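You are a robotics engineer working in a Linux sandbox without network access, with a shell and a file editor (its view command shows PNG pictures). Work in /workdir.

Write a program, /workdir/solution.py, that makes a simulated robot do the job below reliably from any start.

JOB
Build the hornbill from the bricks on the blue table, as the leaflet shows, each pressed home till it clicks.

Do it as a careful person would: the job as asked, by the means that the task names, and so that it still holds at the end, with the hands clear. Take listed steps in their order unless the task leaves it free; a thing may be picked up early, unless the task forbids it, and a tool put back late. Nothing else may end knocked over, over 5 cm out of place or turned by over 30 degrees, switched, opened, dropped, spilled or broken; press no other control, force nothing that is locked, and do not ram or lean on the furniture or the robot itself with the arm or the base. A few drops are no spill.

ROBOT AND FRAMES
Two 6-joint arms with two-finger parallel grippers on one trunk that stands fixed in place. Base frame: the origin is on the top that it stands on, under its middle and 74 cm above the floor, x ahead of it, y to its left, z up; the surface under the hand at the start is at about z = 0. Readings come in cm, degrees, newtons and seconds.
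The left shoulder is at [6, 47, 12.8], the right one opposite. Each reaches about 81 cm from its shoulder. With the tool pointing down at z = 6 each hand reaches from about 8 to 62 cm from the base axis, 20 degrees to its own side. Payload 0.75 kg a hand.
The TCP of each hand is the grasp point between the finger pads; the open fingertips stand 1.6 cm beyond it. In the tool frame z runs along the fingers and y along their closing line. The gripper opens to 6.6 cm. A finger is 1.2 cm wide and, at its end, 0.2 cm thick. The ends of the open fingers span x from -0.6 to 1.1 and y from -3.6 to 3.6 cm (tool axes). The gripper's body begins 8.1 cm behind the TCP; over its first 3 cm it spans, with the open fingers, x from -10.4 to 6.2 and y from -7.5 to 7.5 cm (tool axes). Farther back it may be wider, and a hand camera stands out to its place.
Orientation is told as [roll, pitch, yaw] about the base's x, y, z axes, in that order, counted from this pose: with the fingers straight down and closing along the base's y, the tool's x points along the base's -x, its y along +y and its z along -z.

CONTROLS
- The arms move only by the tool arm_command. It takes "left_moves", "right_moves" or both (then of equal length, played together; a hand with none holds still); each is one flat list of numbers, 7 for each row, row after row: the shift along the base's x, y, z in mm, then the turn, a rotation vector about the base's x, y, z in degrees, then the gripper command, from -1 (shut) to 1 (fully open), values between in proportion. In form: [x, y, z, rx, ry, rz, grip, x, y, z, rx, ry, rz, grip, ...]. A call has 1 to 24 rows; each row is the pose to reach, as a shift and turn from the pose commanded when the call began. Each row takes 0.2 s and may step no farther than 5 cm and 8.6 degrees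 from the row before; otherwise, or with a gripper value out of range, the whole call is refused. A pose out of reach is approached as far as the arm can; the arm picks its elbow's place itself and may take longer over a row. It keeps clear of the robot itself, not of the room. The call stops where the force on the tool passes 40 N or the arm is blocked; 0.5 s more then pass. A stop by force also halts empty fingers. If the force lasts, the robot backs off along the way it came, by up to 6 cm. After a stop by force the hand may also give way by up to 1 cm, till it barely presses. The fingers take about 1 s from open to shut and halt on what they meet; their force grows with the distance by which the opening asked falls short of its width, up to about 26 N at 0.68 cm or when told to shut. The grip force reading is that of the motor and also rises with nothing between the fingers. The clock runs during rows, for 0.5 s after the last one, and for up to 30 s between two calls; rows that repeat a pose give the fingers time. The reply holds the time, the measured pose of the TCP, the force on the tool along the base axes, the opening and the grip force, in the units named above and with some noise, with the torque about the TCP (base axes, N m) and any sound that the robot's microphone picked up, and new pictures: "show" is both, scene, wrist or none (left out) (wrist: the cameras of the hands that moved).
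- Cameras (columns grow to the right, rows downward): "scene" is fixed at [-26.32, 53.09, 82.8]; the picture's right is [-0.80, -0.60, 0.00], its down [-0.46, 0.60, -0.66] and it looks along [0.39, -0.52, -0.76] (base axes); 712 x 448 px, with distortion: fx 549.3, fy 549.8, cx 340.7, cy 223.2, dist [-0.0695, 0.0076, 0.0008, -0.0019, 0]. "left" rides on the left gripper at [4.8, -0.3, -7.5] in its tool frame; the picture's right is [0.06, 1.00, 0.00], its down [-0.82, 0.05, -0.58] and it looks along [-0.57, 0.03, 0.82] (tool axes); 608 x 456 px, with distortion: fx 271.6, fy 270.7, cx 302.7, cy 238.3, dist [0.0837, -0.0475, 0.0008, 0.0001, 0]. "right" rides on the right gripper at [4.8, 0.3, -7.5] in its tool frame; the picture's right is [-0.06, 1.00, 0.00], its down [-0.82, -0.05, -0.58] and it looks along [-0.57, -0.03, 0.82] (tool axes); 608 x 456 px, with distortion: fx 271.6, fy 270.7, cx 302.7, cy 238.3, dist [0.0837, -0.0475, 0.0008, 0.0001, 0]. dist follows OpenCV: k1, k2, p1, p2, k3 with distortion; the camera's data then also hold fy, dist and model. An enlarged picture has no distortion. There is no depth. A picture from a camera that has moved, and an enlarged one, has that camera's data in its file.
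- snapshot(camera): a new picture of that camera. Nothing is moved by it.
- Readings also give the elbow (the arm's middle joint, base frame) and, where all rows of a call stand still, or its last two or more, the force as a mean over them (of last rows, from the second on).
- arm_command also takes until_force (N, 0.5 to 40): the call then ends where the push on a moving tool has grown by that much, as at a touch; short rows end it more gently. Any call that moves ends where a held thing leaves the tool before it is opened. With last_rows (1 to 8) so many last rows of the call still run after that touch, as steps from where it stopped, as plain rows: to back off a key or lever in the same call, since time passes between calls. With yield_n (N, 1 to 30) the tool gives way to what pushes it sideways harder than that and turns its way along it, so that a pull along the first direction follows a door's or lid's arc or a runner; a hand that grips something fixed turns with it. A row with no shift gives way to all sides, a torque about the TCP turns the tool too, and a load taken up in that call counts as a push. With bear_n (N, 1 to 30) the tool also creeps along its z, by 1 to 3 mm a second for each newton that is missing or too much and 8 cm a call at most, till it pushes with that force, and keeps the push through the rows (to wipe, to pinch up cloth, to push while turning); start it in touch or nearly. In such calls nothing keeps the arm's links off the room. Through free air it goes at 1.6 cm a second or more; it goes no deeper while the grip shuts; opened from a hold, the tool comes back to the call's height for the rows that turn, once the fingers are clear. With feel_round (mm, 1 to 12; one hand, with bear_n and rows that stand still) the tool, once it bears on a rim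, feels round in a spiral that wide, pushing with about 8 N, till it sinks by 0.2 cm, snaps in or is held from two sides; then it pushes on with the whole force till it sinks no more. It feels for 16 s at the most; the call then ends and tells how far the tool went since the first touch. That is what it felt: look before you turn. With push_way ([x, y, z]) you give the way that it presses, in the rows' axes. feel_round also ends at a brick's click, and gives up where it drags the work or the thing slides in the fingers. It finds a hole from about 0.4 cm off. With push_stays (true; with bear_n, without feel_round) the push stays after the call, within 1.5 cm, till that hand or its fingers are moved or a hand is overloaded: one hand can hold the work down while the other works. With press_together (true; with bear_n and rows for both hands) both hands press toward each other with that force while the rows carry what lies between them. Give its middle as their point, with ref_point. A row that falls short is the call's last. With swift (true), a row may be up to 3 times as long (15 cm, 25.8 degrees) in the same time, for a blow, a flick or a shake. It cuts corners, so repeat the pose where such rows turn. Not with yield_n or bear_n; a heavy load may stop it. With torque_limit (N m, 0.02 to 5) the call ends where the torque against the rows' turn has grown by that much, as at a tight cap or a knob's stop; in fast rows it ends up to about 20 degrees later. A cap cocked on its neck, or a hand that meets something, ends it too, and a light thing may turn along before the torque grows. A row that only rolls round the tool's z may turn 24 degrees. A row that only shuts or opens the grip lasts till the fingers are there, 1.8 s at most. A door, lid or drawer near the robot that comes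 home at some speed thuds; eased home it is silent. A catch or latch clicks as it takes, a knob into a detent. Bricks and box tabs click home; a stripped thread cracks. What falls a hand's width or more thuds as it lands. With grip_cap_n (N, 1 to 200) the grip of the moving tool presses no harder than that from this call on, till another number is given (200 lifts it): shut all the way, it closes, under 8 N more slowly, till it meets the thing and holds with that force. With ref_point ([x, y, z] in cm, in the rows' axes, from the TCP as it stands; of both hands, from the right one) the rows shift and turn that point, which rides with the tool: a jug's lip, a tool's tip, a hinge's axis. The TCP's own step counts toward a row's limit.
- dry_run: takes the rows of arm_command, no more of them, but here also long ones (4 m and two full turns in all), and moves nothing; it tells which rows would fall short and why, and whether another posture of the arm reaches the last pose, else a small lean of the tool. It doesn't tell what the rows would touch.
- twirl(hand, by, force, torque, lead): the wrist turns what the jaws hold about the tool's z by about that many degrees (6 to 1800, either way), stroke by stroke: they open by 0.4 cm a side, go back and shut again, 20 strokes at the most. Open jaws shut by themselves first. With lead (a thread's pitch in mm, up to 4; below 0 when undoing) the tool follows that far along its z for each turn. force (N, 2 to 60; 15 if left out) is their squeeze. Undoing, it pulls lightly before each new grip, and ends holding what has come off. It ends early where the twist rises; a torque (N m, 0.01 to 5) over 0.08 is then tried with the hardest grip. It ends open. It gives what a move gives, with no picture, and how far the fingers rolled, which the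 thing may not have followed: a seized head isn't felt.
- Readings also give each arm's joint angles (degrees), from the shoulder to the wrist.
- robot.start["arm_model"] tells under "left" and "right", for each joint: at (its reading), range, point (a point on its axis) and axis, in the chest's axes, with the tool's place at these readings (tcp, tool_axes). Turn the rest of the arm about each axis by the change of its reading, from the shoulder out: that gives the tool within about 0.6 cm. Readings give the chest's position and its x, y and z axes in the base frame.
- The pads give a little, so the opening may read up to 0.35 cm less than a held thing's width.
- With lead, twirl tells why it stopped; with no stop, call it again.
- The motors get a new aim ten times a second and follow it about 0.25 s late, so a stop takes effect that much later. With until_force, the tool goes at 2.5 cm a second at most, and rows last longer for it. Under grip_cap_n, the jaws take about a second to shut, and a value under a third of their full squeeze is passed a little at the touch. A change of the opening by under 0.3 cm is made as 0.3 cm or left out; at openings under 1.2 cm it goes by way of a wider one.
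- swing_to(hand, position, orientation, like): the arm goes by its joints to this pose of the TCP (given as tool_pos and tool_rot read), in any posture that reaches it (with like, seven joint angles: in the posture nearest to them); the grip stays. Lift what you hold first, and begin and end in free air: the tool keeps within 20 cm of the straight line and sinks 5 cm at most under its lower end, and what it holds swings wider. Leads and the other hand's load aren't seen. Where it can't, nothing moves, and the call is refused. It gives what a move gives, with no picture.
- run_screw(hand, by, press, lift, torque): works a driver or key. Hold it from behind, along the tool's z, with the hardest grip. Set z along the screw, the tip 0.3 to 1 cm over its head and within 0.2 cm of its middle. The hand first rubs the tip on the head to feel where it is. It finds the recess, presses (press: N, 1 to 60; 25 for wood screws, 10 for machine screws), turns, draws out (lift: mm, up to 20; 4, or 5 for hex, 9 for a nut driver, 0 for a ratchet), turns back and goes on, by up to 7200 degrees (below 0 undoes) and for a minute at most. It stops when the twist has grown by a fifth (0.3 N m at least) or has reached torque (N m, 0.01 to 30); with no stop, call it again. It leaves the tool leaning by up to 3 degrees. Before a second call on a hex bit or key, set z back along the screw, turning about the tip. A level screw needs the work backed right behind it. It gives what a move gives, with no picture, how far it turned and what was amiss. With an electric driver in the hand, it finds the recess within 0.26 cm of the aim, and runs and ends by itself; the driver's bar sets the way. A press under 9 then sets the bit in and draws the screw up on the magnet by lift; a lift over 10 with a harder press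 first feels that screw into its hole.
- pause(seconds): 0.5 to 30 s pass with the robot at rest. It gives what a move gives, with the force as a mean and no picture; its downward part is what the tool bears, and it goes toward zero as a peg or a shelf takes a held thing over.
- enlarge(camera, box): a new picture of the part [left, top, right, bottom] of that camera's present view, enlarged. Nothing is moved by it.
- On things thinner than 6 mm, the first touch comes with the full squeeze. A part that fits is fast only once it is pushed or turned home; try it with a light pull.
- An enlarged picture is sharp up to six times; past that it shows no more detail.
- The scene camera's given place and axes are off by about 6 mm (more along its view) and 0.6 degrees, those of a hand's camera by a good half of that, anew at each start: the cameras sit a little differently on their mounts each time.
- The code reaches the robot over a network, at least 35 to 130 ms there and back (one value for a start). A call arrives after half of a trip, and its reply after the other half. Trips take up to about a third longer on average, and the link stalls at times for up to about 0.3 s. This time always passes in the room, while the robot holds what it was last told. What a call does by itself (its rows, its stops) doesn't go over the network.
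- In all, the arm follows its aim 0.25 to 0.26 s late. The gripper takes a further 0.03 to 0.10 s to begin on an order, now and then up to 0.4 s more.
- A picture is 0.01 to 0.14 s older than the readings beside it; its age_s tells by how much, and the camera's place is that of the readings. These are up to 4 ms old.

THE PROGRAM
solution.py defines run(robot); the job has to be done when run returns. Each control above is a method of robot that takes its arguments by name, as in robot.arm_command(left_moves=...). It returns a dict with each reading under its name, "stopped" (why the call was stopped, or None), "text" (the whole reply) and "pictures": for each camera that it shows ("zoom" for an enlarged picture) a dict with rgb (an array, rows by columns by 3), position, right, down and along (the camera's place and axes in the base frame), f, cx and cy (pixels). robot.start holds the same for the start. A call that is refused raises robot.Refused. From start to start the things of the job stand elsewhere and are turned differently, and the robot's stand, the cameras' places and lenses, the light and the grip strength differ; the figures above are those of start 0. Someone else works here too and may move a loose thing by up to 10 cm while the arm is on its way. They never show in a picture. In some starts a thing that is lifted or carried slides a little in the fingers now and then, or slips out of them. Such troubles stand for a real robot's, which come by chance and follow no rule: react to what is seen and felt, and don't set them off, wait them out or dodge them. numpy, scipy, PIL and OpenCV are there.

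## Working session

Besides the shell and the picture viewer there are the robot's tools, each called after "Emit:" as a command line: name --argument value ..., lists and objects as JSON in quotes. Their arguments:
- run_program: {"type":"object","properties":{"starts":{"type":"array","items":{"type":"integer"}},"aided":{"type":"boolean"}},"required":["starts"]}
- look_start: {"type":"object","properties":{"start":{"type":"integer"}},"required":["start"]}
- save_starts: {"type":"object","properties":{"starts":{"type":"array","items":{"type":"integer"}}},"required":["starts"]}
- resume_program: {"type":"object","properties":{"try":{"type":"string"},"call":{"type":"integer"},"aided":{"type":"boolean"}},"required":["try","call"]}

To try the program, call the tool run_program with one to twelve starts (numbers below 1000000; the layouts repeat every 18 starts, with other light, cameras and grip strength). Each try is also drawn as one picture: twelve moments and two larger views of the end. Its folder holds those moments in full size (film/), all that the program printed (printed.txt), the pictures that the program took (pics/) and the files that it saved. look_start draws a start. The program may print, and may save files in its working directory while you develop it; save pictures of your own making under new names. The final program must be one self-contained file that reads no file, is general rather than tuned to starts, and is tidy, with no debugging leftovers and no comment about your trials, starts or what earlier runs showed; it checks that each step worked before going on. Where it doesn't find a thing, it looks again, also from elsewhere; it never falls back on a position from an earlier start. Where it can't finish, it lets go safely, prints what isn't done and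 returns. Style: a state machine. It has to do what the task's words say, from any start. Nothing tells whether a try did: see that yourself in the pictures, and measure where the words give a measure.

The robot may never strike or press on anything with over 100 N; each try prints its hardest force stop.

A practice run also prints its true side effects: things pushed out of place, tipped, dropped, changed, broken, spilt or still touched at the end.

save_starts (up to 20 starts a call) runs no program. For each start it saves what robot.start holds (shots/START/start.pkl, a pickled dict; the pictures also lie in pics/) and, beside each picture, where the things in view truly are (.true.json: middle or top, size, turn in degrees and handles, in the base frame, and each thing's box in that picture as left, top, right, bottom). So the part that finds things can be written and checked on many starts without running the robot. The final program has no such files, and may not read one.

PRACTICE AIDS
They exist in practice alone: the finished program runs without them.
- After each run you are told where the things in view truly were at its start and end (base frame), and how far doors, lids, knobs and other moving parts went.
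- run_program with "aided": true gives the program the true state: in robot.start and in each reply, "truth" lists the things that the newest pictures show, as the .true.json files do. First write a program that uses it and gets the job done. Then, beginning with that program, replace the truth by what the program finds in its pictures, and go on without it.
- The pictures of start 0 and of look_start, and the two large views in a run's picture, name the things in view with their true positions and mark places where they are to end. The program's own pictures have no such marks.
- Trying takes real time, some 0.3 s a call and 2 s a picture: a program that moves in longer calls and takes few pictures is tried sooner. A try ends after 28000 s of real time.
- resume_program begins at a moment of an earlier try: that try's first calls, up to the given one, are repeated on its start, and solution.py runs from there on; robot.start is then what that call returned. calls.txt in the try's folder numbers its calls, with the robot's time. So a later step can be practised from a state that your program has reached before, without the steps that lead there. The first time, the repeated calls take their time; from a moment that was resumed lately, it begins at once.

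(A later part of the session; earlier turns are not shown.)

```bash
cd /workdir && cat src/d_find.py
```

```text
# ----------------------------------------------------------------------------
# Finding things on the table
# ----------------------------------------------------------------------------

class Kind:
    """A sort of part as it lies on the table: its name, colour and shape, and the turns that leave it the same."""

    def __init__(self, name, colour, long, wide=2, height=BRICK_H, sloped=False, grip=0.0):
        self.name, self.colour, self.long, self.sloped = name, colour, long, sloped
        self.grip = grip                   # where along it the fingers hold it
        self.solid = brick_solid(long, wide, height, sloped)
        self.period = 360 if sloped else 90 if long == wide else 180
        self.upright, self.rest = self, np.eye(4)      # for a tipped brick: what it is, and how it lies
        self.parts = [(self.solid, self.rest)]
        self.hull = np.concatenate([self.solid.corners, self.solid.points[self.solid.kinds == 1][::2]])
        self.middle = np.array([0, 0, height / 2])
        self.radius = norm(self.solid.half)
        self.steps = []                    # for the base plate: what is built onto it

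    def twins(self):
        return [flat_pose(0, 0, yaw) for yaw in range(0, 360, self.period)]

    @cache
    def tipped(self):
        """The kinds that this brick becomes when it lies on a side, on an end or on its top."""
        fall = np.arctan2(BRICK_H + STUD_H - LIP_H, self.solid.half[0] - self.solid.studs[0, 0] - STUD_R)
        tips = [(0, -90, 0), (0, 180 - np.degrees(fall) * self.sloped, 0)]
        tips += {90: [], 180: [(90, 0, 0)], 360: [(90, 0, 0), (-90, 0, 0)]}[self.period]
        kinds = []
        for tip in tips:
            kind, hull = copy.copy(self), self.hull @ turn(tip).T
            kind.middle = np.ptp(hull, axis=0) / 2 * UP
            kind.rest = pose(turn(tip), kind.middle - (hull.min(0) + hull.max(0)) / 2)
            kind.parts, kind.hull = [(self.solid, kind.rest)], carry(kind.rest, self.hull)
            kind.period = self.period if tip[1] == 180 else 360
            kinds.append(kind)
        return kinds


BROWN_2X4 = Kind("brown 2x4 brick", "brown", 4)
WHITE_2X3 = Kind("white 2x3 brick", "white", 3)
WHITE_SLOPE = Kind("white 2x2 slope", "white", 2, sloped=True, grip=-0.15)
BLACK_2X2 = Kind("black 2x2 brick", "black", 2)
BLACK_SLOPE = Kind("black 2x2 slope", "black", 2, sloped=True, grip=-0.15)
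YELLOW_SLOPE = Kind("yellow 2x3 slope", "yellow", 3, sloped=True, grip=-1.15)
RED_SLOPE = Kind("red 2x2 slope", "red", 2, sloped=True, grip=-0.15)
BRICKS = [BROWN_2X4, WHITE_2X3, WHITE_SLOPE, BLACK_2X2, BLACK_SLOPE, YELLOW_SLOPE, RED_SLOPE]


class Step:
    """A step of the leaflet: a brick on the plate's middle rows, from a column (0 at the tail) on.

    The hand's camera sees most of the seat from the seat's -x side. beside: that end of the brick
    comes to lie against another one.
    """

    def __init__(self, kind, column, layer, yaw=0, beside=False):
        self.kind, self.beside = kind, beside
        self.seat = flat_pose((column + kind.long / 2 - 4) * PITCH, 0, yaw, PLATE_H + layer * BRICK_H)
        self.hull = carry(self.seat, kind.hull)


STEPS = [Step(BROWN_2X4, 2, 0), Step(WHITE_SLOPE, 0, 0, 180, beside=True),
         Step(WHITE_2X3, 3, 1), Step(BLACK_SLOPE, 1, 1, 180, beside=True),
         Step(BLACK_2X2, 4, 2), Step(BLACK_SLOPE, 2, 2, 180, beside=True),
         Step(BLACK_2X2, 3, 3, 180), Step(YELLOW_SLOPE, 5, 3, beside=True),
         Step(RED_SLOPE, 4, 4, 180)]


def model_after(count):
    """The base plate with so many steps built on it."""
    kind = Kind("green base plate", "green", 8, 4, PLATE_H)
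    kind.steps = STEPS[:count]
    kind.parts += [(step.kind.solid, step.seat) for step in kind.steps]
    kind.period = 180 if count < 2 else 360
    return kind


MODELS = [model_after(count) for count in range(len(STEPS) + 1)]
LEAFLET = Solid([(-9.65, 0), (9.65, 0), (3.9, 26.5)], 21.0, step=0.5)     # it leans back toward +x


def on_table(view, pixels, height=0.0):
    """Where the rays through these pixels come down to that height."""
    rays = view.rays(pixels) @ view.pose[:3, :3].T
    reach = (height - view.pose[2, 3]) / np.minimum(rays[..., 2:], -1e-3)
    return view.pose[:3, 3] + rays * reach


def project(view, points):
    return view.pixels(carry(inverse(view.pose), points))


def within_work_area(points):
    return (points[..., 0] > -12) & (points[..., 0] < 62) & (np.abs(points[..., 1]) < 56)


def colour_masks(view):
    """The picture sorted by colour, judged against the table: the bluest bright surface."""
    logs = np.log(cv2.GaussianBlur(view.rgb.astype(np.float32), (0, 0), 0.9) + 8)
    red, green, blue = np.moveaxis(logs, 2, 0)
    tones = np.dstack([logs.mean(2), red - blue, green - (red + blue) / 2])
    grid = np.stack(np.meshgrid(np.arange(0, view.width, 4), np.arange(0, view.height, 4)), -1)
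    likely = within_work_area(on_table(view, grid)) & view.valid[::4, ::4]
    samples = tones[::4, ::4][likely if likely.sum() > 200 else view.valid[::4, ::4]]
    samples = samples[samples[:, 0] > np.percentile(samples[:, 0], 90) - 0.55]
    samples = samples[samples[:, 1] < np.percentile(samples[:, 1], 25) + 0.05]
    light, warm, green = np.moveaxis(tones - np.median(samples, 0), 2, 0)
    plain = (light > -0.55) & (np.abs(green) < 0.07)
    masks = {
        "table": plain & (np.abs(warm) < 0.085),
        "white": plain & (warm >= 0.085) & (warm < 0.36),
        "black": (light <= -0.55) & (warm < 0.28) & (np.abs(green) < 0.12),
        "brown": (light < -0.35) & (warm >= 0.28) & (warm < 0.95) & (green > -0.2) & (green < 0.04),
        "red": (warm > 0.55) & (green <= -0.2),
        "yellow": (warm > 0.6) & (green > 0.07),
        "green": (warm < 0.4) & (green > 0.13),
    }
    return {name: mask & view.valid for name, mask in masks.items()}


class Blob:
    """A patch of one colour that has the size of a part and lies on the table."""

    def __init__(self, colour, mask, point, whole):
        self.colour, self.mask, self.point, self.whole = colour, mask, point, whole


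def find_blobs(view, colours):
    masks, blobs = colour_masks(view), []
    scale = view.f[0] / norm(on_table(view, np.array([view.width, view.height]) / 2) - view.pose[:3, 3])
    brush = cv2.getStructuringElement(cv2.MORPH_ELLIPSE, (2 * max(1, int(0.12 * scale)) + 1,) * 2)
    for colour in colours:
        mask = cv2.medianBlur(masks[colour].astype(np.uint8), 3)
        mask = cv2.morphologyEx(cv2.morphologyEx(mask, cv2.MORPH_CLOSE, brush), cv2.MORPH_OPEN, brush)
        joined = mask
        if colour == "green":              # the bricks on the plate cut its green in two
            gap = np.ones((int(5 * scale) + 1,) * 2, np.uint8)
            joined = cv2.morphologyEx(mask, cv2.MORPH_CLOSE, gap, borderValue=0) | mask
        for outline in cv2.findContours(joined, cv2.RETR_EXTERNAL, cv2.CHAIN_APPROX_NONE)[0]:
            left, top, width, height = cv2.boundingRect(outline)
            point = on_table(view, (left + width / 2, top + height / 2), 1.0)
            per_cm = view.f[0] / norm(point - view.pose[:3, 3])
            area, length = cv2.contourArea(outline) / per_cm ** 2, max(width, height) / per_cm
            least, most, longest = (10, 170, 21) if colour == "green" else (2.5, 55, 12)
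            if not (least < area < most and length < longest and within_work_area(point)):
                continue
            shape = cv2.drawContours(np.zeros_like(mask), [outline], -1, 1, -1)
            away = cv2.distanceTransform(1 - shape, cv2.DIST_L2, 3) / per_cm
            ring = (away > 0.5) & (away < 1.3) & view.valid & ~masks["black"]
            if ring.any() and masks["table"][ring].mean() > 0.45:
                whole = view.inside(np.array([(left, top), (left + width, top + height)]), 2).all()
                blobs.append(Blob(colour, (shape & mask if colour == "green" else shape) > 0, point, whole))
    return blobs


def outline_mask(view, hulls, place):
    """The pixels that these convex hulls cover when their body lies at place in the camera's frame."""
    mask = np.zeros((view.height, view.width), np.uint8)
    for hull in hulls:
        corners = np.rint(view.pixels(carry(place, hull))).clip(-5e3, 5e3).astype(np.int32)
        cv2.fillConvexPoly(mask, cv2.convexHull(corners), 1)
    return mask > 0


def colour_shape(view, kind, place):
    return outline_mask(view, [kind.hull], place) & ~outline_mask(view, [step.hull for step in kind.steps], place) & view.valid


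def overlap(a, b):
    return np.count_nonzero(a & b) / max(np.count_nonzero(a | b), 1)


def middle_of(mask):
    moments = cv2.moments(mask.view(np.uint8), True)
    return np.array([moments["m10"], moments["m01"]]) / max(moments["m00"], 1)


def guesses_for(view, blob, kind):
    """The yaws, as poses in the camera's frame, at which this kind covers the blob best."""
    to_camera, ring = inverse(view.pose), []
    middle, spot = on_table(view, middle_of(blob.mask), 1.0), blob.point
    for yaw in range(0, kind.period, 10):
        for _ in range(2):
            shape = colour_shape(view, kind, to_camera @ flat_pose(*spot[:2], yaw))
            spot = spot + middle - on_table(view, middle_of(shape), 1.0) if shape.any() else blob.point
        place = to_camera @ flat_pose(*spot[:2], yaw)
        ring.append((overlap(blob.mask, colour_shape(view, kind, place)), kind, place))
    return [guess for k, guess in enumerate(ring) if guess[0] >= max(ring[k - 1][0], ring[(k + 1) % len(ring)][0])]


def track(view, parts, place, width, slack=(0.6, 0.6, 0.6, 2, 2, 4), screens=()):
    """The support and pose (in the camera's frame) of a body that lies within width (cm) of place."""
    slid = slide_search(view, parts, place, width * view.f[0] / place[2, 3], screens, count=3)
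    results = []
    for start, reach in [(place, (5, 3, 2, 2))] + [(start, (12, 8, 6, 4, 2.5, 2)) for _, start in [(0, place)] + slid]:
        found, support = fit_edges(view, parts, start, slack, reach, screens)
        results.append((support.mean() - 0.04 * norm(found[:3, 3] - place[:3, 3]), support.mean(), found))
    return max(results, key=lambda result: result[0])[1:]


def identify(view, blob, kinds, hunches=()):
    """How well a blob is explained, by which kind, and at what pose in the camera's frame.

    hunches lists (kind, pose) to be tried besides what the blob's outline suggests.
    """
    def judged(kind, place, support):
        return support * overlap(blob.mask, colour_shape(view, kind, place)) ** 0.5, kind, place

    guesses = sorted((guess for kind in kinds for guess in guesses_for(view, blob, kind)), key=lambda g: -g[0])
    results = []
    for _, kind, place in guesses[:5 + 2 * len(kinds)]:
        reach = np.geomspace(max(3.0, 0.35 * view.f[0] / place[2, 3]), 2.0, 6)
        place, support = fit_edges(view, kind.parts, place, (1.5, 1.5, 1.5, 3, 3, 10), reach)
        results.append(judged(kind, place, support.mean()))
    results.sort(key=lambda result: -result[0])
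    if results[0][0] < 0.75:
        for kind, place in [*hunches, *(result[1:] for result in results[:2])]:
            support, place = track(view, kind.parts, place, 0.4 * kind.radius, (1.5, 1.5, 1.5, 3, 3, 6))
            results.append(judged(kind, place, support))
    return max(results, key=lambda result: result[0])


def find_leaflet(view):
    """The leaflet's pose: a printed white face that rises from a straight edge on the table."""
    masks = colour_masks(view)
    table, paper = masks["table"].astype(np.float32), masks["white"].astype(np.float32)
    ink = cv2.dilate(masks["green"].astype(np.uint8), np.ones((5, 5))).astype(np.float32)
    foot, top = LEAFLET.corners[0] * (1, 0, 1), LEAFLET.corners[-1] * (1, 0, 1)

    def face(across, up):
        return np.array([foot + (top - foot) * u + (0, a, 0) for a in across for u in up])

    row = np.linspace(-19.5, 19.5, 14)
    tests = [(paper - table, face(row, (0.03, 0.09)), 1.0),
             (paper - table, face((-20.2, 20.2), np.linspace(0.05, 0.95, 10)), 1.0),
             (table - paper, face(row, (0,)) - (1.0, 0, 0), 1.0),
             (table - paper, face((-22, 22), np.linspace(0.0, 0.3, 5)), 0.5),
             (ink, face(row[1:-1], np.linspace(0.08, 0.8, 9)), 4.0)]
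    best = np.array([20.0, 0.0, 0.0])
    for spans, strides, blur in (((60, 45, 180), (3, 3, 12), 4.0), ((5, 5, 12), (1, 1, 3), 1.5),
                                 ((1.2, 1.2, 3), (0.4, 0.4, 1), 0.8)):
        lines = [middle + np.arange(-span, span + 0.01, stride) for middle, span, stride in zip(best, spans, strides)]
        spots = np.array([(x, y, 0) for x in lines[0] for y in lines[1]])
        scores = np.zeros((len(lines[2]), len(spots)))
        for image, points, weight in tests:
            image = cv2.GaussianBlur(image, (0, 0), blur)
            for k, yaw in enumerate(lines[2]):
                pixels = project(view, spots[:, None] + points @ turn([0, 0, yaw]).T)
                scores[k] += weight * (view.lookup(image, pixels) * view.inside(pixels)).mean(1)
        facing = np.array([(spots - view.pose[:3, 3]) @ turn([0, 0, yaw])[:, 0] > 0 for yaw in lines[2]])
        k, n = np.unravel_index(np.argmax(np.where(facing, scores, -9)), scores.shape)
        best = np.array([*spots[n, :2], lines[2][k]])
    place = fit_edges(view, [(LEAFLET, np.eye(4))], inverse(view.pose) @ flat_pose(*best),
                      (1.5, 2.5, 0.01, 0.01, 0.01, 3), (6, 4, 3, 2))[0]
    return scores[k, n], view.pose @ place


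class FingerEdges:
    """The edges of the two fingers in the grip's frame, in the form of a solid that hides nothing."""

    LINES = np.array([[(0.53, 0, 0), (-0.53, 0, 0)], [(-0.53, 0, 0), (-2.49, 0.57, -5.42)],
                      [(0.53, 0.02, 0), (1.15, 2.64, -4.42)]])
    OUTLINE = np.array([(-0.53, -0.08, 0), (0.61, -0.08, 0), (1.06, 1.9, -3.2), (1.0, 14, -3.3),
                        (-4, 14, -7.5), (-3.3, 0.62, -7.5)])

    def __init__(self, gap):
        points, tangents = [], []
        for side in (-1, 1):
            for (a, b), count in zip((self.LINES + (0, gap / 2, 0)) * (1, side, 1), (14, 30, 30)):
                points.append(a + np.outer(np.linspace(0.08, 0.9, count), b - a))
                tangents.append(np.tile(unit(b - a), (count, 1)))
        self.points, self.tangents = np.concatenate(points), np.concatenate(tangents)
        self.kinds = np.zeros(len(self.points), int)

    def hides(self, points, eye, grow):
        return np.zeros(len(points), bool)


class Camera:
    """The scene camera, or the camera on an arm's hand."""

    FINGERS_BOX, WORK_BOX = (152, 100, 456, 328), (152, 20, 456, 248)

    def __init__(self, robot, name, arm=None):
        self.robot, self.name, self.arm = robot, name, arm
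        self.first = View(robot.start["pictures"][name])
        self.bend = robot.start["pictures"][name].get("dist", [0.0])[0]
        self.mount = inverse(self.first.pose) @ arm.pose if arm else None     # the grip in its frame

    def pose(self):
        return self.arm.pose @ inverse(self.mount) if self.arm else self.first.pose

    def picture(self, box=None):
        if box is None:
            view = View(self.robot.snapshot(camera=self.name)["pictures"][self.name])
        else:
            view = View(self.robot.enlarge(camera=self.name, box=[int(edge) for edge in box])["pictures"]["zoom"])
        view.pose = self.pose()
        return view

    def look(self, box=None):
        """A new picture, with the fingers masked."""
        view = self.picture(box)
        if self.arm:
            fingers = np.zeros(view.valid.shape, np.uint8)
            for side in (-1, 1):
                outline = (FingerEdges.OUTLINE + (0, self.arm.gap / 2, 0)) * (1, side, 1)
                cv2.fillPoly(fingers, [np.rint(view.pixels(carry(self.mount, outline))).astype(np.int32)], 1)
            view.valid &= fingers == 0
        return view

    def box_round(self, point, radius):
        """The part of the picture that shows this point with so many centimetres round it."""
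        seen, size = carry(inverse(self.pose()), point), np.array([self.first.width, self.first.height])
        flat = seen[:2] / max(seen[2], 1.0)
        middle = flat * (1 + self.bend * min(flat @ flat, 1.0)) * self.first.f + self.first.c
        half = size / 2 * np.clip(2 * radius * self.first.f[1] / max(seen[2], 1.0) / size[1], 1 / 6.5, 0.99)
        middle = np.clip(middle, half, size - half)
        return (*(middle - half), *(middle + half))

    def calibrate(self):
        """Find the fingertips in the picture, which tells how the camera sits on the hand."""
        view, parts, results = self.picture(self.FINGERS_BOX), [(FingerEdges(self.arm.gap), np.eye(4))], []
        for depth in (0, -0.5, 0.5, -1, 1):
            for _, start in slide_search(view, parts, self.mount @ pose(pos=(0, 0, depth)), 50, count=2):
                results.append(fit_edges(view, parts, start, (0.5, 0.5, 0.7, 0.2, 0.2, 0.2), (12, 8, 5, 3, 2)))
        mount, support = max(results, key=lambda result: result[1].mean())
        note("cal", self.name, support.mean(), (inverse(self.mount) @ mount)[:3, 3])  # dev
        if support.mean() > 0.75:
            self.mount = mount
        return support.mean() > 0.75
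```

```bash
cd /workdir && cat src/e_plan.py
```

```text
# ----------------------------------------------------------------------------
# What stands where, and what room the hands have
# ----------------------------------------------------------------------------

GRIP_HEIGHT = 0.75        # of the fingertips over a brick's foot
CARRY_HEIGHT = 5.5        # of the fingertips over the table
LOOK_BACK, AIM_BACK = 8.0, 3.4            # the hand's distances from a brick for its first and second look
HOVER = 4.0               # of a brick over its seat
DETOUR = 4.0              # the strain that is worth putting a brick down to take it anew


class Thing:
    """A part on the table. seen_by is the arm that measured it from near by, if one has."""

    def __init__(self, kind, place, seen_by=None):
        self.kind, self.place, self.seen_by = kind, place, seen_by

    def distance_to(self, point):
        return norm(self.place[:2, 3] - point[:2])


def standing(kind, place):
    """The brick as it stands after it is let go at this place, if it falls onto its foot."""
    own = place @ kind.rest
    return Thing(kind.upright, flat_pose(*own[:2, 3], yaw_of(turn_onto(own[:3, 2], UP) @ own[:3, :3])))


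class Post:
    """An upright cylinder, for the parts of the robot that stand on the table."""

    def __init__(self, radius, top):
        self.radius, self.top = radius, top

    def distance(self, points):
        return np.maximum(np.hypot(points[..., 0], points[..., 1]) - self.radius, points[..., 2] - self.top)


def lattice(xs, ys, heights):
    return np.array([(x, y, -height) for x in xs for y in ys for height in heights], float)


def hand_points(gap):
    """Points all over the hand, in the grip's frame."""
    fingers = [lattice(np.linspace(-0.53 - 0.36 * h, 0.53 + 0.14 * h, 3), gap / 2 + np.array([0, 0.2 + 0.55 * h]), [h])
               for h in (0, 0.8, 1.6, 2.4, 3.4, 4.4)]
    fingers.append(lattice((-3.0, -0.7, 1.6), gap / 2 + np.array([0.6, 2.2, 3.8]), (5.5, 7, 8.5)))
    fingers = np.concatenate(fingers)
    return np.concatenate([fingers, fingers * (1, -1, 1),
                           lattice((3.5, 6.0), (-1.5, 1.5), (7.8, 11)),                     # camera
                           lattice((-4, -0.5, 3), np.linspace(-7.6, 7.6, 7), (9.7, 13)),    # rail
                           lattice((-11, -7.5), (-3, 3), (11, 15, 19)),                     # bracket
                           lattice((-4, 4), (-4, 4), (16, 20, 25))])                        # wrist


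HAND_BODY = hand_points(FULL_GAP)[hand_points(FULL_GAP)[:, 2] < -5]


def opening_for(kind, grip_on_brick):
    """The gap between the fingers with which they go down round a brick."""
    return min(FULL_GAP, np.ptp(kind.hull @ grip_on_brick[:3, 1]) + 2.0)


def backed(grip, distance):
    return grip @ pose(pos=(0, 0, -distance))


def hand_turn(yaw, pitch=0, roll=0):
    """The hand's axes; a pitch above zero lowers its camera."""
    return turn([0, 0, yaw]) @ FINGERS_DOWN @ turn([0, -pitch, 0]) @ turn([roll, 0, 0])


def squared(kind, hold):
    """The pose that a brick takes as the fingers shut on it: square to them and in their middle."""
    axes = (hold @ kind.rest)[:3, :3]
    across = axes[:, np.argmax(np.abs(axes[1]))]
    hold = pose(turn_onto(across * np.sign(across[1]), (0, 1, 0))) @ hold
    span = carry(hold, kind.hull)[:, 1]
    return pose(pos=(0, -(span.min() + span.max()) / 2, 0)) @ hold


def setting_down(kind, hold):
    """How awkward it is to set a held brick down as upright as can be, and the grip's pose for it (at yaw 0).

    The long brick can't be gripped by its ends, so from its side it is first stood on one.
    """
    top, options = kind.rest[:3, 0 if kind.long > 3 and abs(kind.rest[2, 1]) > 0.5 else 2], []
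    for pitch in range(-45, 69):
        grip = pose(hand_turn(0, pitch))
        leaning = angle_between((grip @ hold)[:3, :3] @ top, UP)
        foot = carry(grip @ hold, kind.hull)[:, 2].min()
        drop = max(0, foot + 1.0 - carry(grip, HAND_BODY)[:, 2].min())
        options.append((0.05 * max(0, leaning - 20) + 0.01 * leaning + 0.25 * drop, raised(grip, drop - foot)))
    return min(options, key=lambda option: option[0])


@cache
def grips_on(kind):
    """The ways to take a brick, as (awkwardness, pose of the grip in the brick's frame)."""
    grips = []
    if kind.upright is not kind:           # a tipped one is taken with the hand pitched the other way
        on_side = abs(kind.rest[2, 1]) > 0.5
        across = kind.rest[:3, 1 if not on_side else 0 if kind.long < 4 else 2]
        spot = carry(kind.rest, (0, 0, 0.55)) if on_side and kind.sloped else kind.middle
        for yaw in np.degrees(np.arctan2(across[1], across[0])) + np.array([-90, 90]):
            for pitch in (-38, -25, -10, 10, 25, 38, 48):
                grip = pose(hand_turn(yaw, pitch), spot)
                grip = backed(grip, -np.clip(spot[2] - 0.9, 0, 0.2 if on_side and kind.sloped else 0.5))
                grips.append((setting_down(kind, inverse(grip))[0] + 0.005 * abs(pitch), grip))
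        return grips
    for yaw in (0, 180) if kind.long > 3 else (0, 90, 180, 270):
        endwise = yaw % 180 == 90 and kind.period != 90
        spot = (0, 0, 0.3 if kind.sloped else GRIP_HEIGHT) if endwise else (kind.grip, 0, GRIP_HEIGHT)
        for pitch in (0, -15, 15, -28, 28):
            for roll in (0,) if endwise else (0, -14, 14):
                awkward = 0.04 * abs(pitch) + 0.15 * abs(roll) + endwise * (4.0 if kind.sloped else 1.0)
                grips.append((awkward, pose(hand_turn(yaw, pitch, roll), spot + 0.15 * UP * bool(roll))))
    return grips


def holds_for(step, hold):
    """A held brick's poses in the grip's frame, one for each way round that it can go onto its seat."""
    for twin in step.kind.twins():
        grip = inverse(hold @ twin)
        along, height = grip[0, 3] - step.kind.grip, grip[2, 3]
        least, most = (-0.4, 0.4 if step.kind.long == 3 else 0.55) if step.beside else (-0.6, 0.6)
        square = abs(grip[1, 1]) > 0.99 and angle_between(grip[:3, 2], -UP) < 10
        if square and least < along < most and 0.35 < height < 1.3:
            yield hold @ twin


class Table:
    """What is known of the things on the table."""

    def __init__(self, arms):
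        self.arms = arms
        self.bricks, self.model, self.leaflet = [], None, None
        self.built = 0
        self.posts = [(Post(4.5, 13), np.eye(4), 0.0), (Post(2.5, 99), np.eye(4), 0.0)]
        self.posts += [(Post(radius, top), flat_pose(*arm.shoulder[:2], 0), 0.0)
                       for arm in arms for radius, top in ((8.3, 13), (10.0, 0.5))]

    def obstacles(self, without=None, built=None):
        """Each as (shape, pose, margin). built below zero leaves the model out."""
        built = self.built if built is None else built
        found = self.posts + [(brick.kind.solid, brick.place @ brick.kind.rest, 0.25)
                              for brick in self.bricks if brick is not without]
        if self.leaflet is not None:
            found.append((LEAFLET, self.leaflet, 1.0))
        if self.model and built >= 0:
            found += [(solid, self.model.place @ seat, 0.4) for solid, seat in MODELS[built].parts]
        return found

    @staticmethod
    def room(grips, points, obstacles):
        """For each pose of the grip, the least room that these points of the hand have."""
        spots = points @ grips[:, :3, :3].transpose(0, 2, 1) + grips[:, None, :3, 3]
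        room = np.full(len(grips), 9.0)
        for shape, place, margin in obstacles:
            near = np.linalg.norm(grips[:, :2, 3] - place[:2, 3], axis=1) < (45 if shape is LEAFLET else 28)
            if near.any():
                room[near] = np.minimum(room[near], shape.distance(carry(inverse(place), spots[near])).min(1) - margin)
        return room

    def strain(self, arm, grips, gap, obstacles):
        """How tight these poses are for the arm: 0 if they are easy, infinite if it can't take them."""
        grips = np.array(grips)
        spare, wrist = arm.spare_reach(grips), abs(arm.stance(grips[0])[3])
        outward = grips[0, :2, 2] @ unit(grips[0, :2, 3] - arm.shoulder[:2])      # this straightens the wrist
        if spare < 0 or wrist > WRIST_LIMIT or outward > 0.5 or carry(grips[0], HAND_BODY)[:, 2].min() < 0.5:
            return np.inf
        room = self.room(grips, hand_points(gap), obstacles).min()
        if room < -1.0:
            return np.inf
        return 0.6 * max(0, 2 - room) + 5 * max(0, 0.2 - room) + 0.15 * max(0, 5 - spare) + 0.04 * max(0, wrist - 145)

    def seating(self, arm, step, hold):
        """The strain of putting a held brick onto its seat, and the hold that does it best."""
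        options = [(np.inf, None)]
        for twin in holds_for(step, hold):
            grip = self.model.place @ step.seat @ inverse(twin)
            grips = [raised(grip, height) for height in (0, 2, HOVER)]
            poor_view = (twin[0, 0] > 0) * (5.0 if step.kind is YELLOW_SLOPE else 0 if step is STEPS[0] else 2.0)
            options.append((self.strain(arm, grips, 4.4, self.obstacles(built=-1)) + poor_view, twin))
        return min(options, key=lambda option: option[0])

    def easiest_seating(self, step):
        """The least strain with which a step can be done at all, and the arm for it."""
        holds = [inverse(on_brick) for awkward, on_brick in grips_on(step.kind) if not awkward]
        return min(((self.seating(arm, step, hold)[0], arm) for arm in self.arms for hold in holds), key=lambda o: o[0])

    def pickings(self, brick, step=None, built=None, plain=False):
        """The ways to pick a brick up, as (cost, arm, grip); dearer if it can't go on to the step's seat."""
        obstacles, options = self.obstacles(brick, built), []
        least = self.easiest_seating(step)[0] if step else 0
        for arm in self.arms:
            if brick.distance_to(arm.shoulder) > 70:
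                continue
            for awkward, on_brick in grips_on(brick.kind):
                if plain and awkward > 0:
                    continue
                grip = brick.place @ on_brick
                grips = [backed(grip, distance) for distance in (0, 2, 4, 6, LOOK_BACK)]
                cost = awkward + self.strain(arm, grips, opening_for(brick.kind, on_brick), obstacles)
                if step and cost < np.inf:
                    cost += min(DETOUR, self.seating(arm, step, inverse(on_brick))[0] - least)
                if cost < np.inf:
                    options.append((cost, arm, grip))
        return sorted(options, key=lambda option: option[0])

    def resting_grip(self, arm, kind, hold, taboo):
        """Where this arm can let go of a held brick so that it can be taken from there to its seat."""
        step = next(step for step in STEPS[self.built:] if step.kind is kind.upright)
        taker = self.easiest_seating(step)[1]
        spots = np.array([(x, y, 0) for x in np.arange(8, 52, 1.5) for y in np.arange(-42, 42.1, 1.5)])

        def beyond(point, distance):
            return np.linalg.norm(spots[:, :2] - point[:2], axis=1) - distance

        limits = [np.full(len(spots), 3.0 if kind.upright is kind else 6.0), beyond(np.zeros(2), 14),
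                  beyond(self.model.place[:, 3], 11.5 if self.model.seen_by else 20)]
        limits += [beyond(brick.place[:, 3], 0.5 + kind.radius + brick.kind.radius) for brick in self.bricks]
        limits += [beyond(thing.place[:, 3], 4) for thing in taboo]
        limits += [-beyond(other.shoulder, 57) for other in (arm, taker)]
        limits += [beyond(other.shoulder, 21) for other in self.arms]
        if self.leaflet is not None:
            limits.append(LEAFLET.distance(carry(inverse(self.leaflet), spots)) - 7)
        merit = np.min(limits, 0) - 0.02 * beyond(arm.pose[:, 3], 0) - 0.02 * beyond(self.model.place[:, 3], 0)
        obstacles, options, low = self.obstacles(), [(np.inf, None)], setting_down(kind, hold)[1]
        for _ in range(12):
            spot = spots[np.argmax(merit)]
            merit[beyond(spot, 2.5) < 0] = -np.inf
            for yaw in range(0, 360, 20):
                grip = flat_pose(*spot[:2], yaw) @ low
                grips = [grip, raised(grip, 2.5), *(backed(grip, distance) for distance in (2, 4, 6))]
                cost = self.strain(arm, grips, opening_for(kind, inverse(hold)), obstacles)
                cost += 0.002 * abs(arm.stance(grip)[3] - arm.stance(arm.pose)[3])
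                cost += 3 * max(0, 0.5 - self.room(grip[None], carry(hold, kind.hull), obstacles)[0])
                if cost < options[0][0]:
                    onward = self.pickings(standing(kind, grip @ hold), step, STEPS.index(step), plain=True)
                    options.append((cost + (onward[0][0] if onward else 9), grip))
                    options.sort(key=lambda option: option[0])
            if options[0][0] < 1.5:
                break
        note("spot cost", options[0][0])  # dev
        return options[0][1]

    def way(self, arm, goal, load=()):
        """Stances by which the arm gets to the goal with room to spare, with these points as its load."""
        a, b = arm.stance(arm.pose), arm.stance(goal)
        points, obstacles = np.concatenate([hand_points(arm.opening), np.reshape(load, (-1, 3))]), self.obstacles()

        def moved(stance, height, least=0, most=99):
            return np.r_[stance[0], np.clip(stance[1], least, most), max(stance[2], height), stance[3:]]

        ways = [[]] if norm(goal[:3, 3] - arm.pose[:3, 3]) < 12 else []
        for height, radius in sorted(((h, r) for h in (CARRY_HEIGHT, 9, 13, 18, 24, 30) for r in (99, 44, 36, 28, 21)),
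                                     key=lambda hr: 1.5 * hr[0] + max(0, a[1] - hr[1]) + max(0, b[1] - hr[1])):
            ways.append([moved(a, min(height, 13)), moved(a, height, 21, radius),
                         moved(b, height, 21, radius), moved(b, min(height, 13))])
        tight = []
        for via in ways:
            grips = np.array([arm.pose] + arm.path([a, *via, b], 1.5, 10))
            if arm.spare_reach(grips[1:]) < min(0, arm.spare_reach(grips[[0, -1]])) - 0.1:
                continue
            room, wanted = self.room(grips, points, obstacles), np.full(len(grips), 1.8)
            for end in (0, -1):
                wanted = np.minimum(wanted, room[end] + 0.3 * np.linalg.norm(grips[:, :3, 3] - grips[end, :3, 3], axis=1))
            lack, checks = (wanted - room).max(), grips[::-(len(grips) // 20 + 1)][::-1]
            if lack < 0.2 and arm.can_take(checks):
                return via
            if lack >= 0.2 and room.min() > min(0, room[0], room[-1]) - 0.5:
                tight.append((lack, via, checks))
        for _, via, checks in sorted(tight, key=lambda option: option[0])[:6]:
            if arm.can_take(checks):
                return via
        raise Halted("there is no clear way")
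```

```bash
cd /workdir && sed -n 1,300p src/f_job.py
```

```text
# ----------------------------------------------------------------------------
# The job, as a state machine: each state is a method that returns the next one
# ----------------------------------------------------------------------------

COLOURS = ("brown", "white", "black", "yellow", "red")
STATIONS = [(45, 22, 0), (70, 38, 0), (25, 38, 0), (95, 30, 160), (0, 22, 0), (45, 30, 160), (48, 46, 0), (0, 38, 0)]
STUD_TOP = 0.40           # a brick's height over its seat when it stands on the studs
PUSHES, TAMPS = (10, 15, 20, 25, 29, 32, 35, 38), (12, 20, 27, 33, 38, 50)      # newtons, one after the other
MOST_STATES, MOST_STROKES, MOST_TAMPS = 70, 12, 3                                # for each step


def pair_up(blobs, things, limit=6.0):
    """Which blob shows which known thing: the nearest pairs first, each used once."""
    pairs = sorted(((thing.distance_to(blob.point), i, j) for i, blob in enumerate(blobs)
                    for j, thing in enumerate(things) if thing.kind.colour == blob.colour))
    found = {}
    for distance, i, j in pairs:
        if distance < limit and things[j] not in found and blobs[i] not in found.values():
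            found[things[j]] = blobs[i]
    return found


def nearest_twin(kind, place, like):
    return min((place @ twin for twin in kind.twins()), key=lambda twin: norm(turn_vector(inverse(like) @ twin)))


class Builder:
    def __init__(self, robot):
        self.robot = robot
        self.arms = [Arm(robot, side) for side in ("left", "right")]
        self.eyes = {arm: Camera(robot, arm.side, arm) for arm in self.arms}
        self.scene = Camera(robot, "scene")
        self.table = Table(self.arms)
        self.arm = self.arms[0]            # the arm at work; the other one is parked
        self.brick, self.grip = None, None     # the brick in question, and where to grip it
        self.hold = None                   # that brick's pose in the grip's frame while it is held
        self.miss = None                   # its pose in the frame of its seat
        self.mirages, self.taboo = [], []  # things that a close look didn't bear out; spots not to use again
        self.states, self.tamps = 0, 0     # spent on the present step
        self.surveyed, self.trouble = False, None

    def run(self):
        state = self.prepare
        while state is not None:
            note("state", state.__name__, self.arm.side, self.table.built)  # dev
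            self.states += 1
            try:
                state = state()
            except (Halted, self.robot.Refused) as halt:
                note("HALT", halt)  # dev
                state = self.recover
            if self.hold is not None and self.arm.gap < 1.5:
                state = self.dropped
            if self.states > MOST_STATES:
                state, self.trouble = None, f"the {self.step.kind.name} took too many tries"
        self.leave()

    @property
    def step(self):
        return STEPS[min(self.table.built, len(STEPS) - 1)]

    # -- Moving ---------------------------------------------------------------

    def travel(self, goal, opening=None):
        load = () if self.hold is None else carry(self.hold, self.brick.kind.hull[::3])
        self.arm.go(goal, self.table.way(self.arm, goal, load), opening=opening)

    @staticmethod
    def station(arm, inward, distance, wrist=0, height=28):
        return arm.pose_of((-np.sign(arm.shoulder[1]) * inward, distance, height, wrist, 0, 0))

    def park(self):
        spot = self.station(self.arm, -40, 21)
        if norm(spot[:3, 3] - self.arm.pose[:3, 3]) > 3:
            self.travel(spot)

    def work_with(self, arm):
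        if arm is not self.arm:
            self.park()
            self.arm = arm

    def lower(self, grip):
        """Bring the held brick down till the table bears it, let go of it and draw back."""
        arm, brick, camera = self.arm, self.brick, self.eyes[self.arm]
        self.travel(raised(grip, max(2.5, CARRY_HEIGHT - grip[2, 3])))
        self.measure_hold(camera.look(camera.WORK_BOX))
        grip = raised(grip, setting_down(brick.kind, self.hold)[1][2, 3] - grip[2, 3])
        arm.go(raised(grip, 1.2), stride=1.2)
        arm.believe()
        for depth in (0.3, 0.8, 1.3, 1.8) if brick.kind.upright is brick.kind else (-0.1,):
            arm.follow(arm.path([arm.stance(arm.aim), arm.stance(raised(grip, -depth))], 0.4))
            note("  down", arm.pose[2, 3] - arm.aim[2, 3], arm.force)  # dev
            if arm.pose[2, 3] - arm.aim[2, 3] > 0.3:
                arm.ease()
                break
        self.table.bricks.append(standing(brick.kind, arm.pose @ self.hold))
        opening, self.hold = opening_for(brick.kind, inverse(self.hold)), None
        arm.set_fingers(opening)
        arm.go(raised(backed(arm.pose, 3.5), 1.5), stride=1.2)

    def push_home(self, height, pushes):
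        """Push straight down, harder and harder, till the brick that stands so high over its seat clicks."""
        arm, force = self.arm, 0.0
        home = raised(arm.pose, -height)
        for most in pushes:
            if "click" in arm.heard or (self.hold is not None and norm(arm.force) > 35):
                break
            arm.follow([home] * 3, pushes=list(np.linspace(force, most, 4)[1:]))
            force = most
            note("  push", most, arm.force, arm.pose[2, 3] - home[2, 3], arm.heard)  # dev
            if force >= 15 and arm.pose[2, 3] - home[2, 3] > STUD_TOP - 0.05:
                break
        arm.ease()

    # -- Looking --------------------------------------------------------------

    def look(self, camera, box=None, for_model=False):
        """A new picture without the held brick and, unless it is wanted, without the model."""
        view = camera.look(box)
        if self.hold is not None and camera.arm is self.arm:
            view.valid &= ~outline_mask(view, [self.brick.kind.hull], camera.mount @ self.hold)
        if not for_model:
            self.mask_model(view)
        return view

    def mask_model(self, view):
        model = self.table.model
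        if model and model.kind.steps:
            hulls = [step.hull + 0.5 * unit(step.hull - step.hull.mean(0)) for step in model.kind.steps]
            view.valid &= ~outline_mask(view, hulls, inverse(view.pose) @ model.place)

    def examine(self, camera, blob, view=None):
        """The kind and place of what a blob shows, from an enlarged picture; None if it is no part."""
        is_model, model = blob.colour == "green", self.table.model
        if view is None or not blob.whole:
            view = self.look(camera, camera.box_round(blob.point, 11.0 if is_model else 5.5), is_model)
            blobs = [other for other in find_blobs(view, [blob.colour]) if norm(other.point - blob.point) < 4]
            if not blobs:
                return None
            blob = min(blobs, key=lambda other: norm(other.point - blob.point))
        kinds = [MODELS[self.table.built]] if is_model else [kind for kind in BRICKS if kind.colour == blob.colour]
        found = identify(view, blob, kinds, [(model.kind, inverse(view.pose) @ model.place)] if is_model and model else ())
        if self.surveyed and not is_model and found[0] < 0.74:
            tipped = identify(view, blob, [tipped for kind in kinds for tipped in kind.tipped()])
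            found = tipped if tipped[0] > found[0] + 0.03 else found
        score, kind, place = found
        note("seen", camera.name, kind.name, turn_vector(kind.rest), score, (view.pose @ place)[:3, 3], yaw_of(view.pose @ place), angle_between((view.pose @ place)[:3, 2], UP))  # dev
        return (kind, view.pose @ place) if score > 0.45 else None

    def take_stock(self, camera):
        """Add to what is known all that this camera shows."""
        table, view = self.table, self.look(camera, for_model=True)
        for colours in (["green"] * (table.model is None), COLOURS):
            if colours is COLOURS:
                self.mask_model(view)
            blobs = find_blobs(view, colours)
            known = pair_up(blobs, table.bricks).values()
            for blob in blobs:
                if blob in known or pair_up([blob], self.mirages, 2.0) or (blob.colour == "green" and table.model):
                    continue
                found = self.examine(camera, blob)
                if found:
                    eye, middle = view.pose[:3, 3], carry(found[1], found[0].middle)
                    spot = eye + (middle - eye) * (eye[2] - found[0].middle[2]) / (eye[2] - middle[2])
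                    thing = Thing(found[0], flat_pose(*spot[:2], yaw_of(found[1])), camera if camera.arm is None else None)
                    if blob.colour == "green":
                        table.model = thing
                    else:
                        table.bricks.append(thing)

    def locate(self, thing):
        """Find a thing with the hand's camera, where it is thought to be or near by, and measure it."""
        camera, is_model = self.eyes[self.arm], thing is self.table.model
        for box in (camera.box_round(thing.place[:3, 3], thing.kind.radius + 3.5), None):
            view = self.look(camera, box, is_model)
            blobs = find_blobs(view, [thing.kind.colour])
            pairs = pair_up(blobs, [thing] if is_model else self.table.bricks)
            strange = [blob for blob in blobs if blob not in pairs.values()]
            for blob in [pairs[thing]] if thing in pairs else strange:
                found = self.examine(camera, blob, view if box else None)
                if found:
                    self.learn(thing, *found)
                    return True
        return False

    def learn(self, thing, kind, place):
        """Take over a close look's result; it also tells how far off the arm and the scene camera are."""
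        arm, table = self.arm, self.table
        in_grip = inverse(arm.pose) @ nearest_twin(kind, place, thing.place)
        if kind.upright is kind:
            arm.level_by(place)
        place = arm.pose @ in_grip
        shift = step_between(thing.place, place)
        note("learn", kind.name, shift[[0, 1, 5]], "lean", arm.lean_error, arm.rise_error)  # dev
        if thing.seen_by is self.scene and norm(shift[:2]) < 3.5 and abs(shift[5]) < 8:
            move = pose(pos=(*shift[:2], 0))
            self.scene.first.pose = move @ self.scene.first.pose
            table.leaflet = None if table.leaflet is None else move @ table.leaflet
            for other in table.bricks + [table.model]:
                if other and other.seen_by is self.scene:
                    other.place = move @ other.place
        thing.kind, thing.place, thing.seen_by = kind, place, arm
        if thing is not table.model:
            table.bricks = [other for other in table.bricks if other is thing
                            or other.kind.colour != kind.colour or other.distance_to(place[:3, 3]) > 2.5]

    def sight(self, thing, view, width, screens=()):
        """A thing's place by a close picture, if it is still within width of where it was."""
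        support, place = track(view, thing.kind.parts, inverse(view.pose) @ thing.place, width, screens=screens)
        shift = step_between(thing.place, view.pose @ place)
        note("  sight", support, shift)  # dev
        is_near = norm(shift[:2]) < 1.2 * width and norm(shift[3:]) < 10
        return view.pose @ place if is_near and support > (0.45 if norm(shift[:3]) < 0.3 else 0.55) else None

    def measure_hold(self, view):
        """Find the held brick between the fingers; it may have slid or turned there."""
        mount, model, results = self.eyes[self.arm].mount, self.table.model, []
        screens = [(solid, inverse(view.pose) @ model.place @ seat) for solid, seat in model.kind.parts[1:]]
        for pitch in (0, -15, 15, -30, 30):
            guess = mount @ pose(turn([0, pitch, 0])) @ self.hold
            support, place = track(view, self.brick.kind.parts, guess, 0.9, (0.6, 0.6, 0.6, 5, 5, 5), screens)
            change = step_between(self.hold, inverse(mount) @ place)
            results.append((support - 0.004 * norm(change[3:]), support, inverse(mount) @ place))
            if support > 0.75 or (support > 0.55 and norm(change[:3]) < 0.15 and norm(change[3:]) < 2):
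                break
        _, support, hold = max(results, key=lambda result: result[0])
        note("  hold", support, step_between(self.hold, hold), inverse(hold)[:3, 3])  # dev
        if support > 0.5:
            self.hold = hold
        return support > 0.5

    def measure_miss(self):
        """See in one picture both the held brick and the model, and so the brick's pose over its seat."""
        camera, model, place = self.eyes[self.arm], self.table.model, None
        view = camera.look(camera.WORK_BOX)
        if self.measure_hold(view):
            place = self.sight(model, view, 0.65, [(self.brick.kind.solid, camera.mount @ self.hold)])
        model.place = model.place if place is None else place
        self.miss = inverse(model.place @ self.step.seat) @ self.arm.pose @ self.hold
        note("  MISS", 10 * self.miss[:3, 3], turn_vector(self.miss), "F", self.arm.force, "lag", 10 * step_between(self.arm.aim, self.arm.pose)[:3])  # dev
        return place is not None

    def measure_seat(self):
        """See the brick, which has been let go, on the model; and so its pose over its seat."""
        camera, model, step = self.eyes[self.arm], self.table.model, self.step
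        view = camera.look(camera.WORK_BOX)
        whole = self.sight(Thing(MODELS[self.table.built + 1], model.place), view, 0.65)
        if whole is None:
            return False
        whole = inverse(view.pose) @ whole
        brick, support = fit_edges(view, step.kind.parts, whole @ step.seat, (0.1, 0.1, 0.3, 1, 1, 1), (8, 5, 3, 2),
                                   [(solid, whole @ seat) for solid, seat in model.kind.parts[1:]])
        rest = fit_edges(view, model.kind.parts, whole, (0.2, 0.2, 0.2, 1, 1, 1), (6, 3, 2), [(step.kind.solid, brick)])[0]
        model.place, self.miss = view.pose @ whole, inverse(rest @ step.seat) @ brick
        note("  HOME", support.mean(), 10 * self.miss[:3, 3], turn_vector(self.miss), "click" in self.arm.heard)  # dev
        return support.mean() > 0.5

    def find_leaflet(self, camera):
        view = camera.look()
        if camera is self.scene:           # the first picture fills in what the dark arms hide now
            first, now = (cv2.GaussianBlur(each.rgb.mean(2), (0, 0), 1.5) for each in (camera.first, view))
            view.rgb = np.where((first > 1.6 * now)[..., None], camera.first.rgb, view.rgb)
        score, place = find_leaflet(view)
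        note("leaflet", score, place[:2, 3], yaw_of(place))  # dev
        if score > 2.4:
            self.table.leaflet = place

    # -- Deciding -------------------------------------------------------------

    def is_all_found(self):
        """Whether the model and all bricks are known; after the first survey, those of the next one's colour."""
        colours = [brick.kind.colour for brick in self.table.bricks]
        needed = [step.kind.colour for step in STEPS[self.table.built:]]
        return self.table.model and all(colours.count(colour) >= needed.count(colour)
                                        for colour in (needed[:1] if self.surveyed else needed))

    def candidates(self):
        """The bricks for the next step or, failing that, those that a close look may show to be."""
        kind, bricks = self.step.kind, self.table.bricks
        return [brick for brick in bricks if brick.kind.upright is kind] or \
               [brick for brick in bricks if brick.kind.colour == kind.colour and brick.seen_by not in self.arms]

    def seating_hold(self, kind, hold):
        """The hold with which a brick can go straight onto its seat; None if it is better put down first."""
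        if kind is not self.step.kind:
            return None
        strain, twin = self.table.seating(self.arm, self.step, hold)
        return twin if strain < self.table.easiest_seating(self.step)[0] + DETOUR + 0.5 else None

    # -- The states -----------------------------------------------------------

    def prepare(self):
        """Draw both arms back, set up their cameras and find the leaflet."""
        for arm in self.arms:
            bearing, distance, height, wrist = arm.stance(arm.pose)[:4]
            arm.go(self.station(arm, -40, 21), [np.array([bearing, min(distance, 38), max(height, 24), wrist, 0, 0]),
                                                np.array([bearing, 24, 28, 0, 0, 0])], opening=FULL_GAP)
        for arm in self.arms:
```

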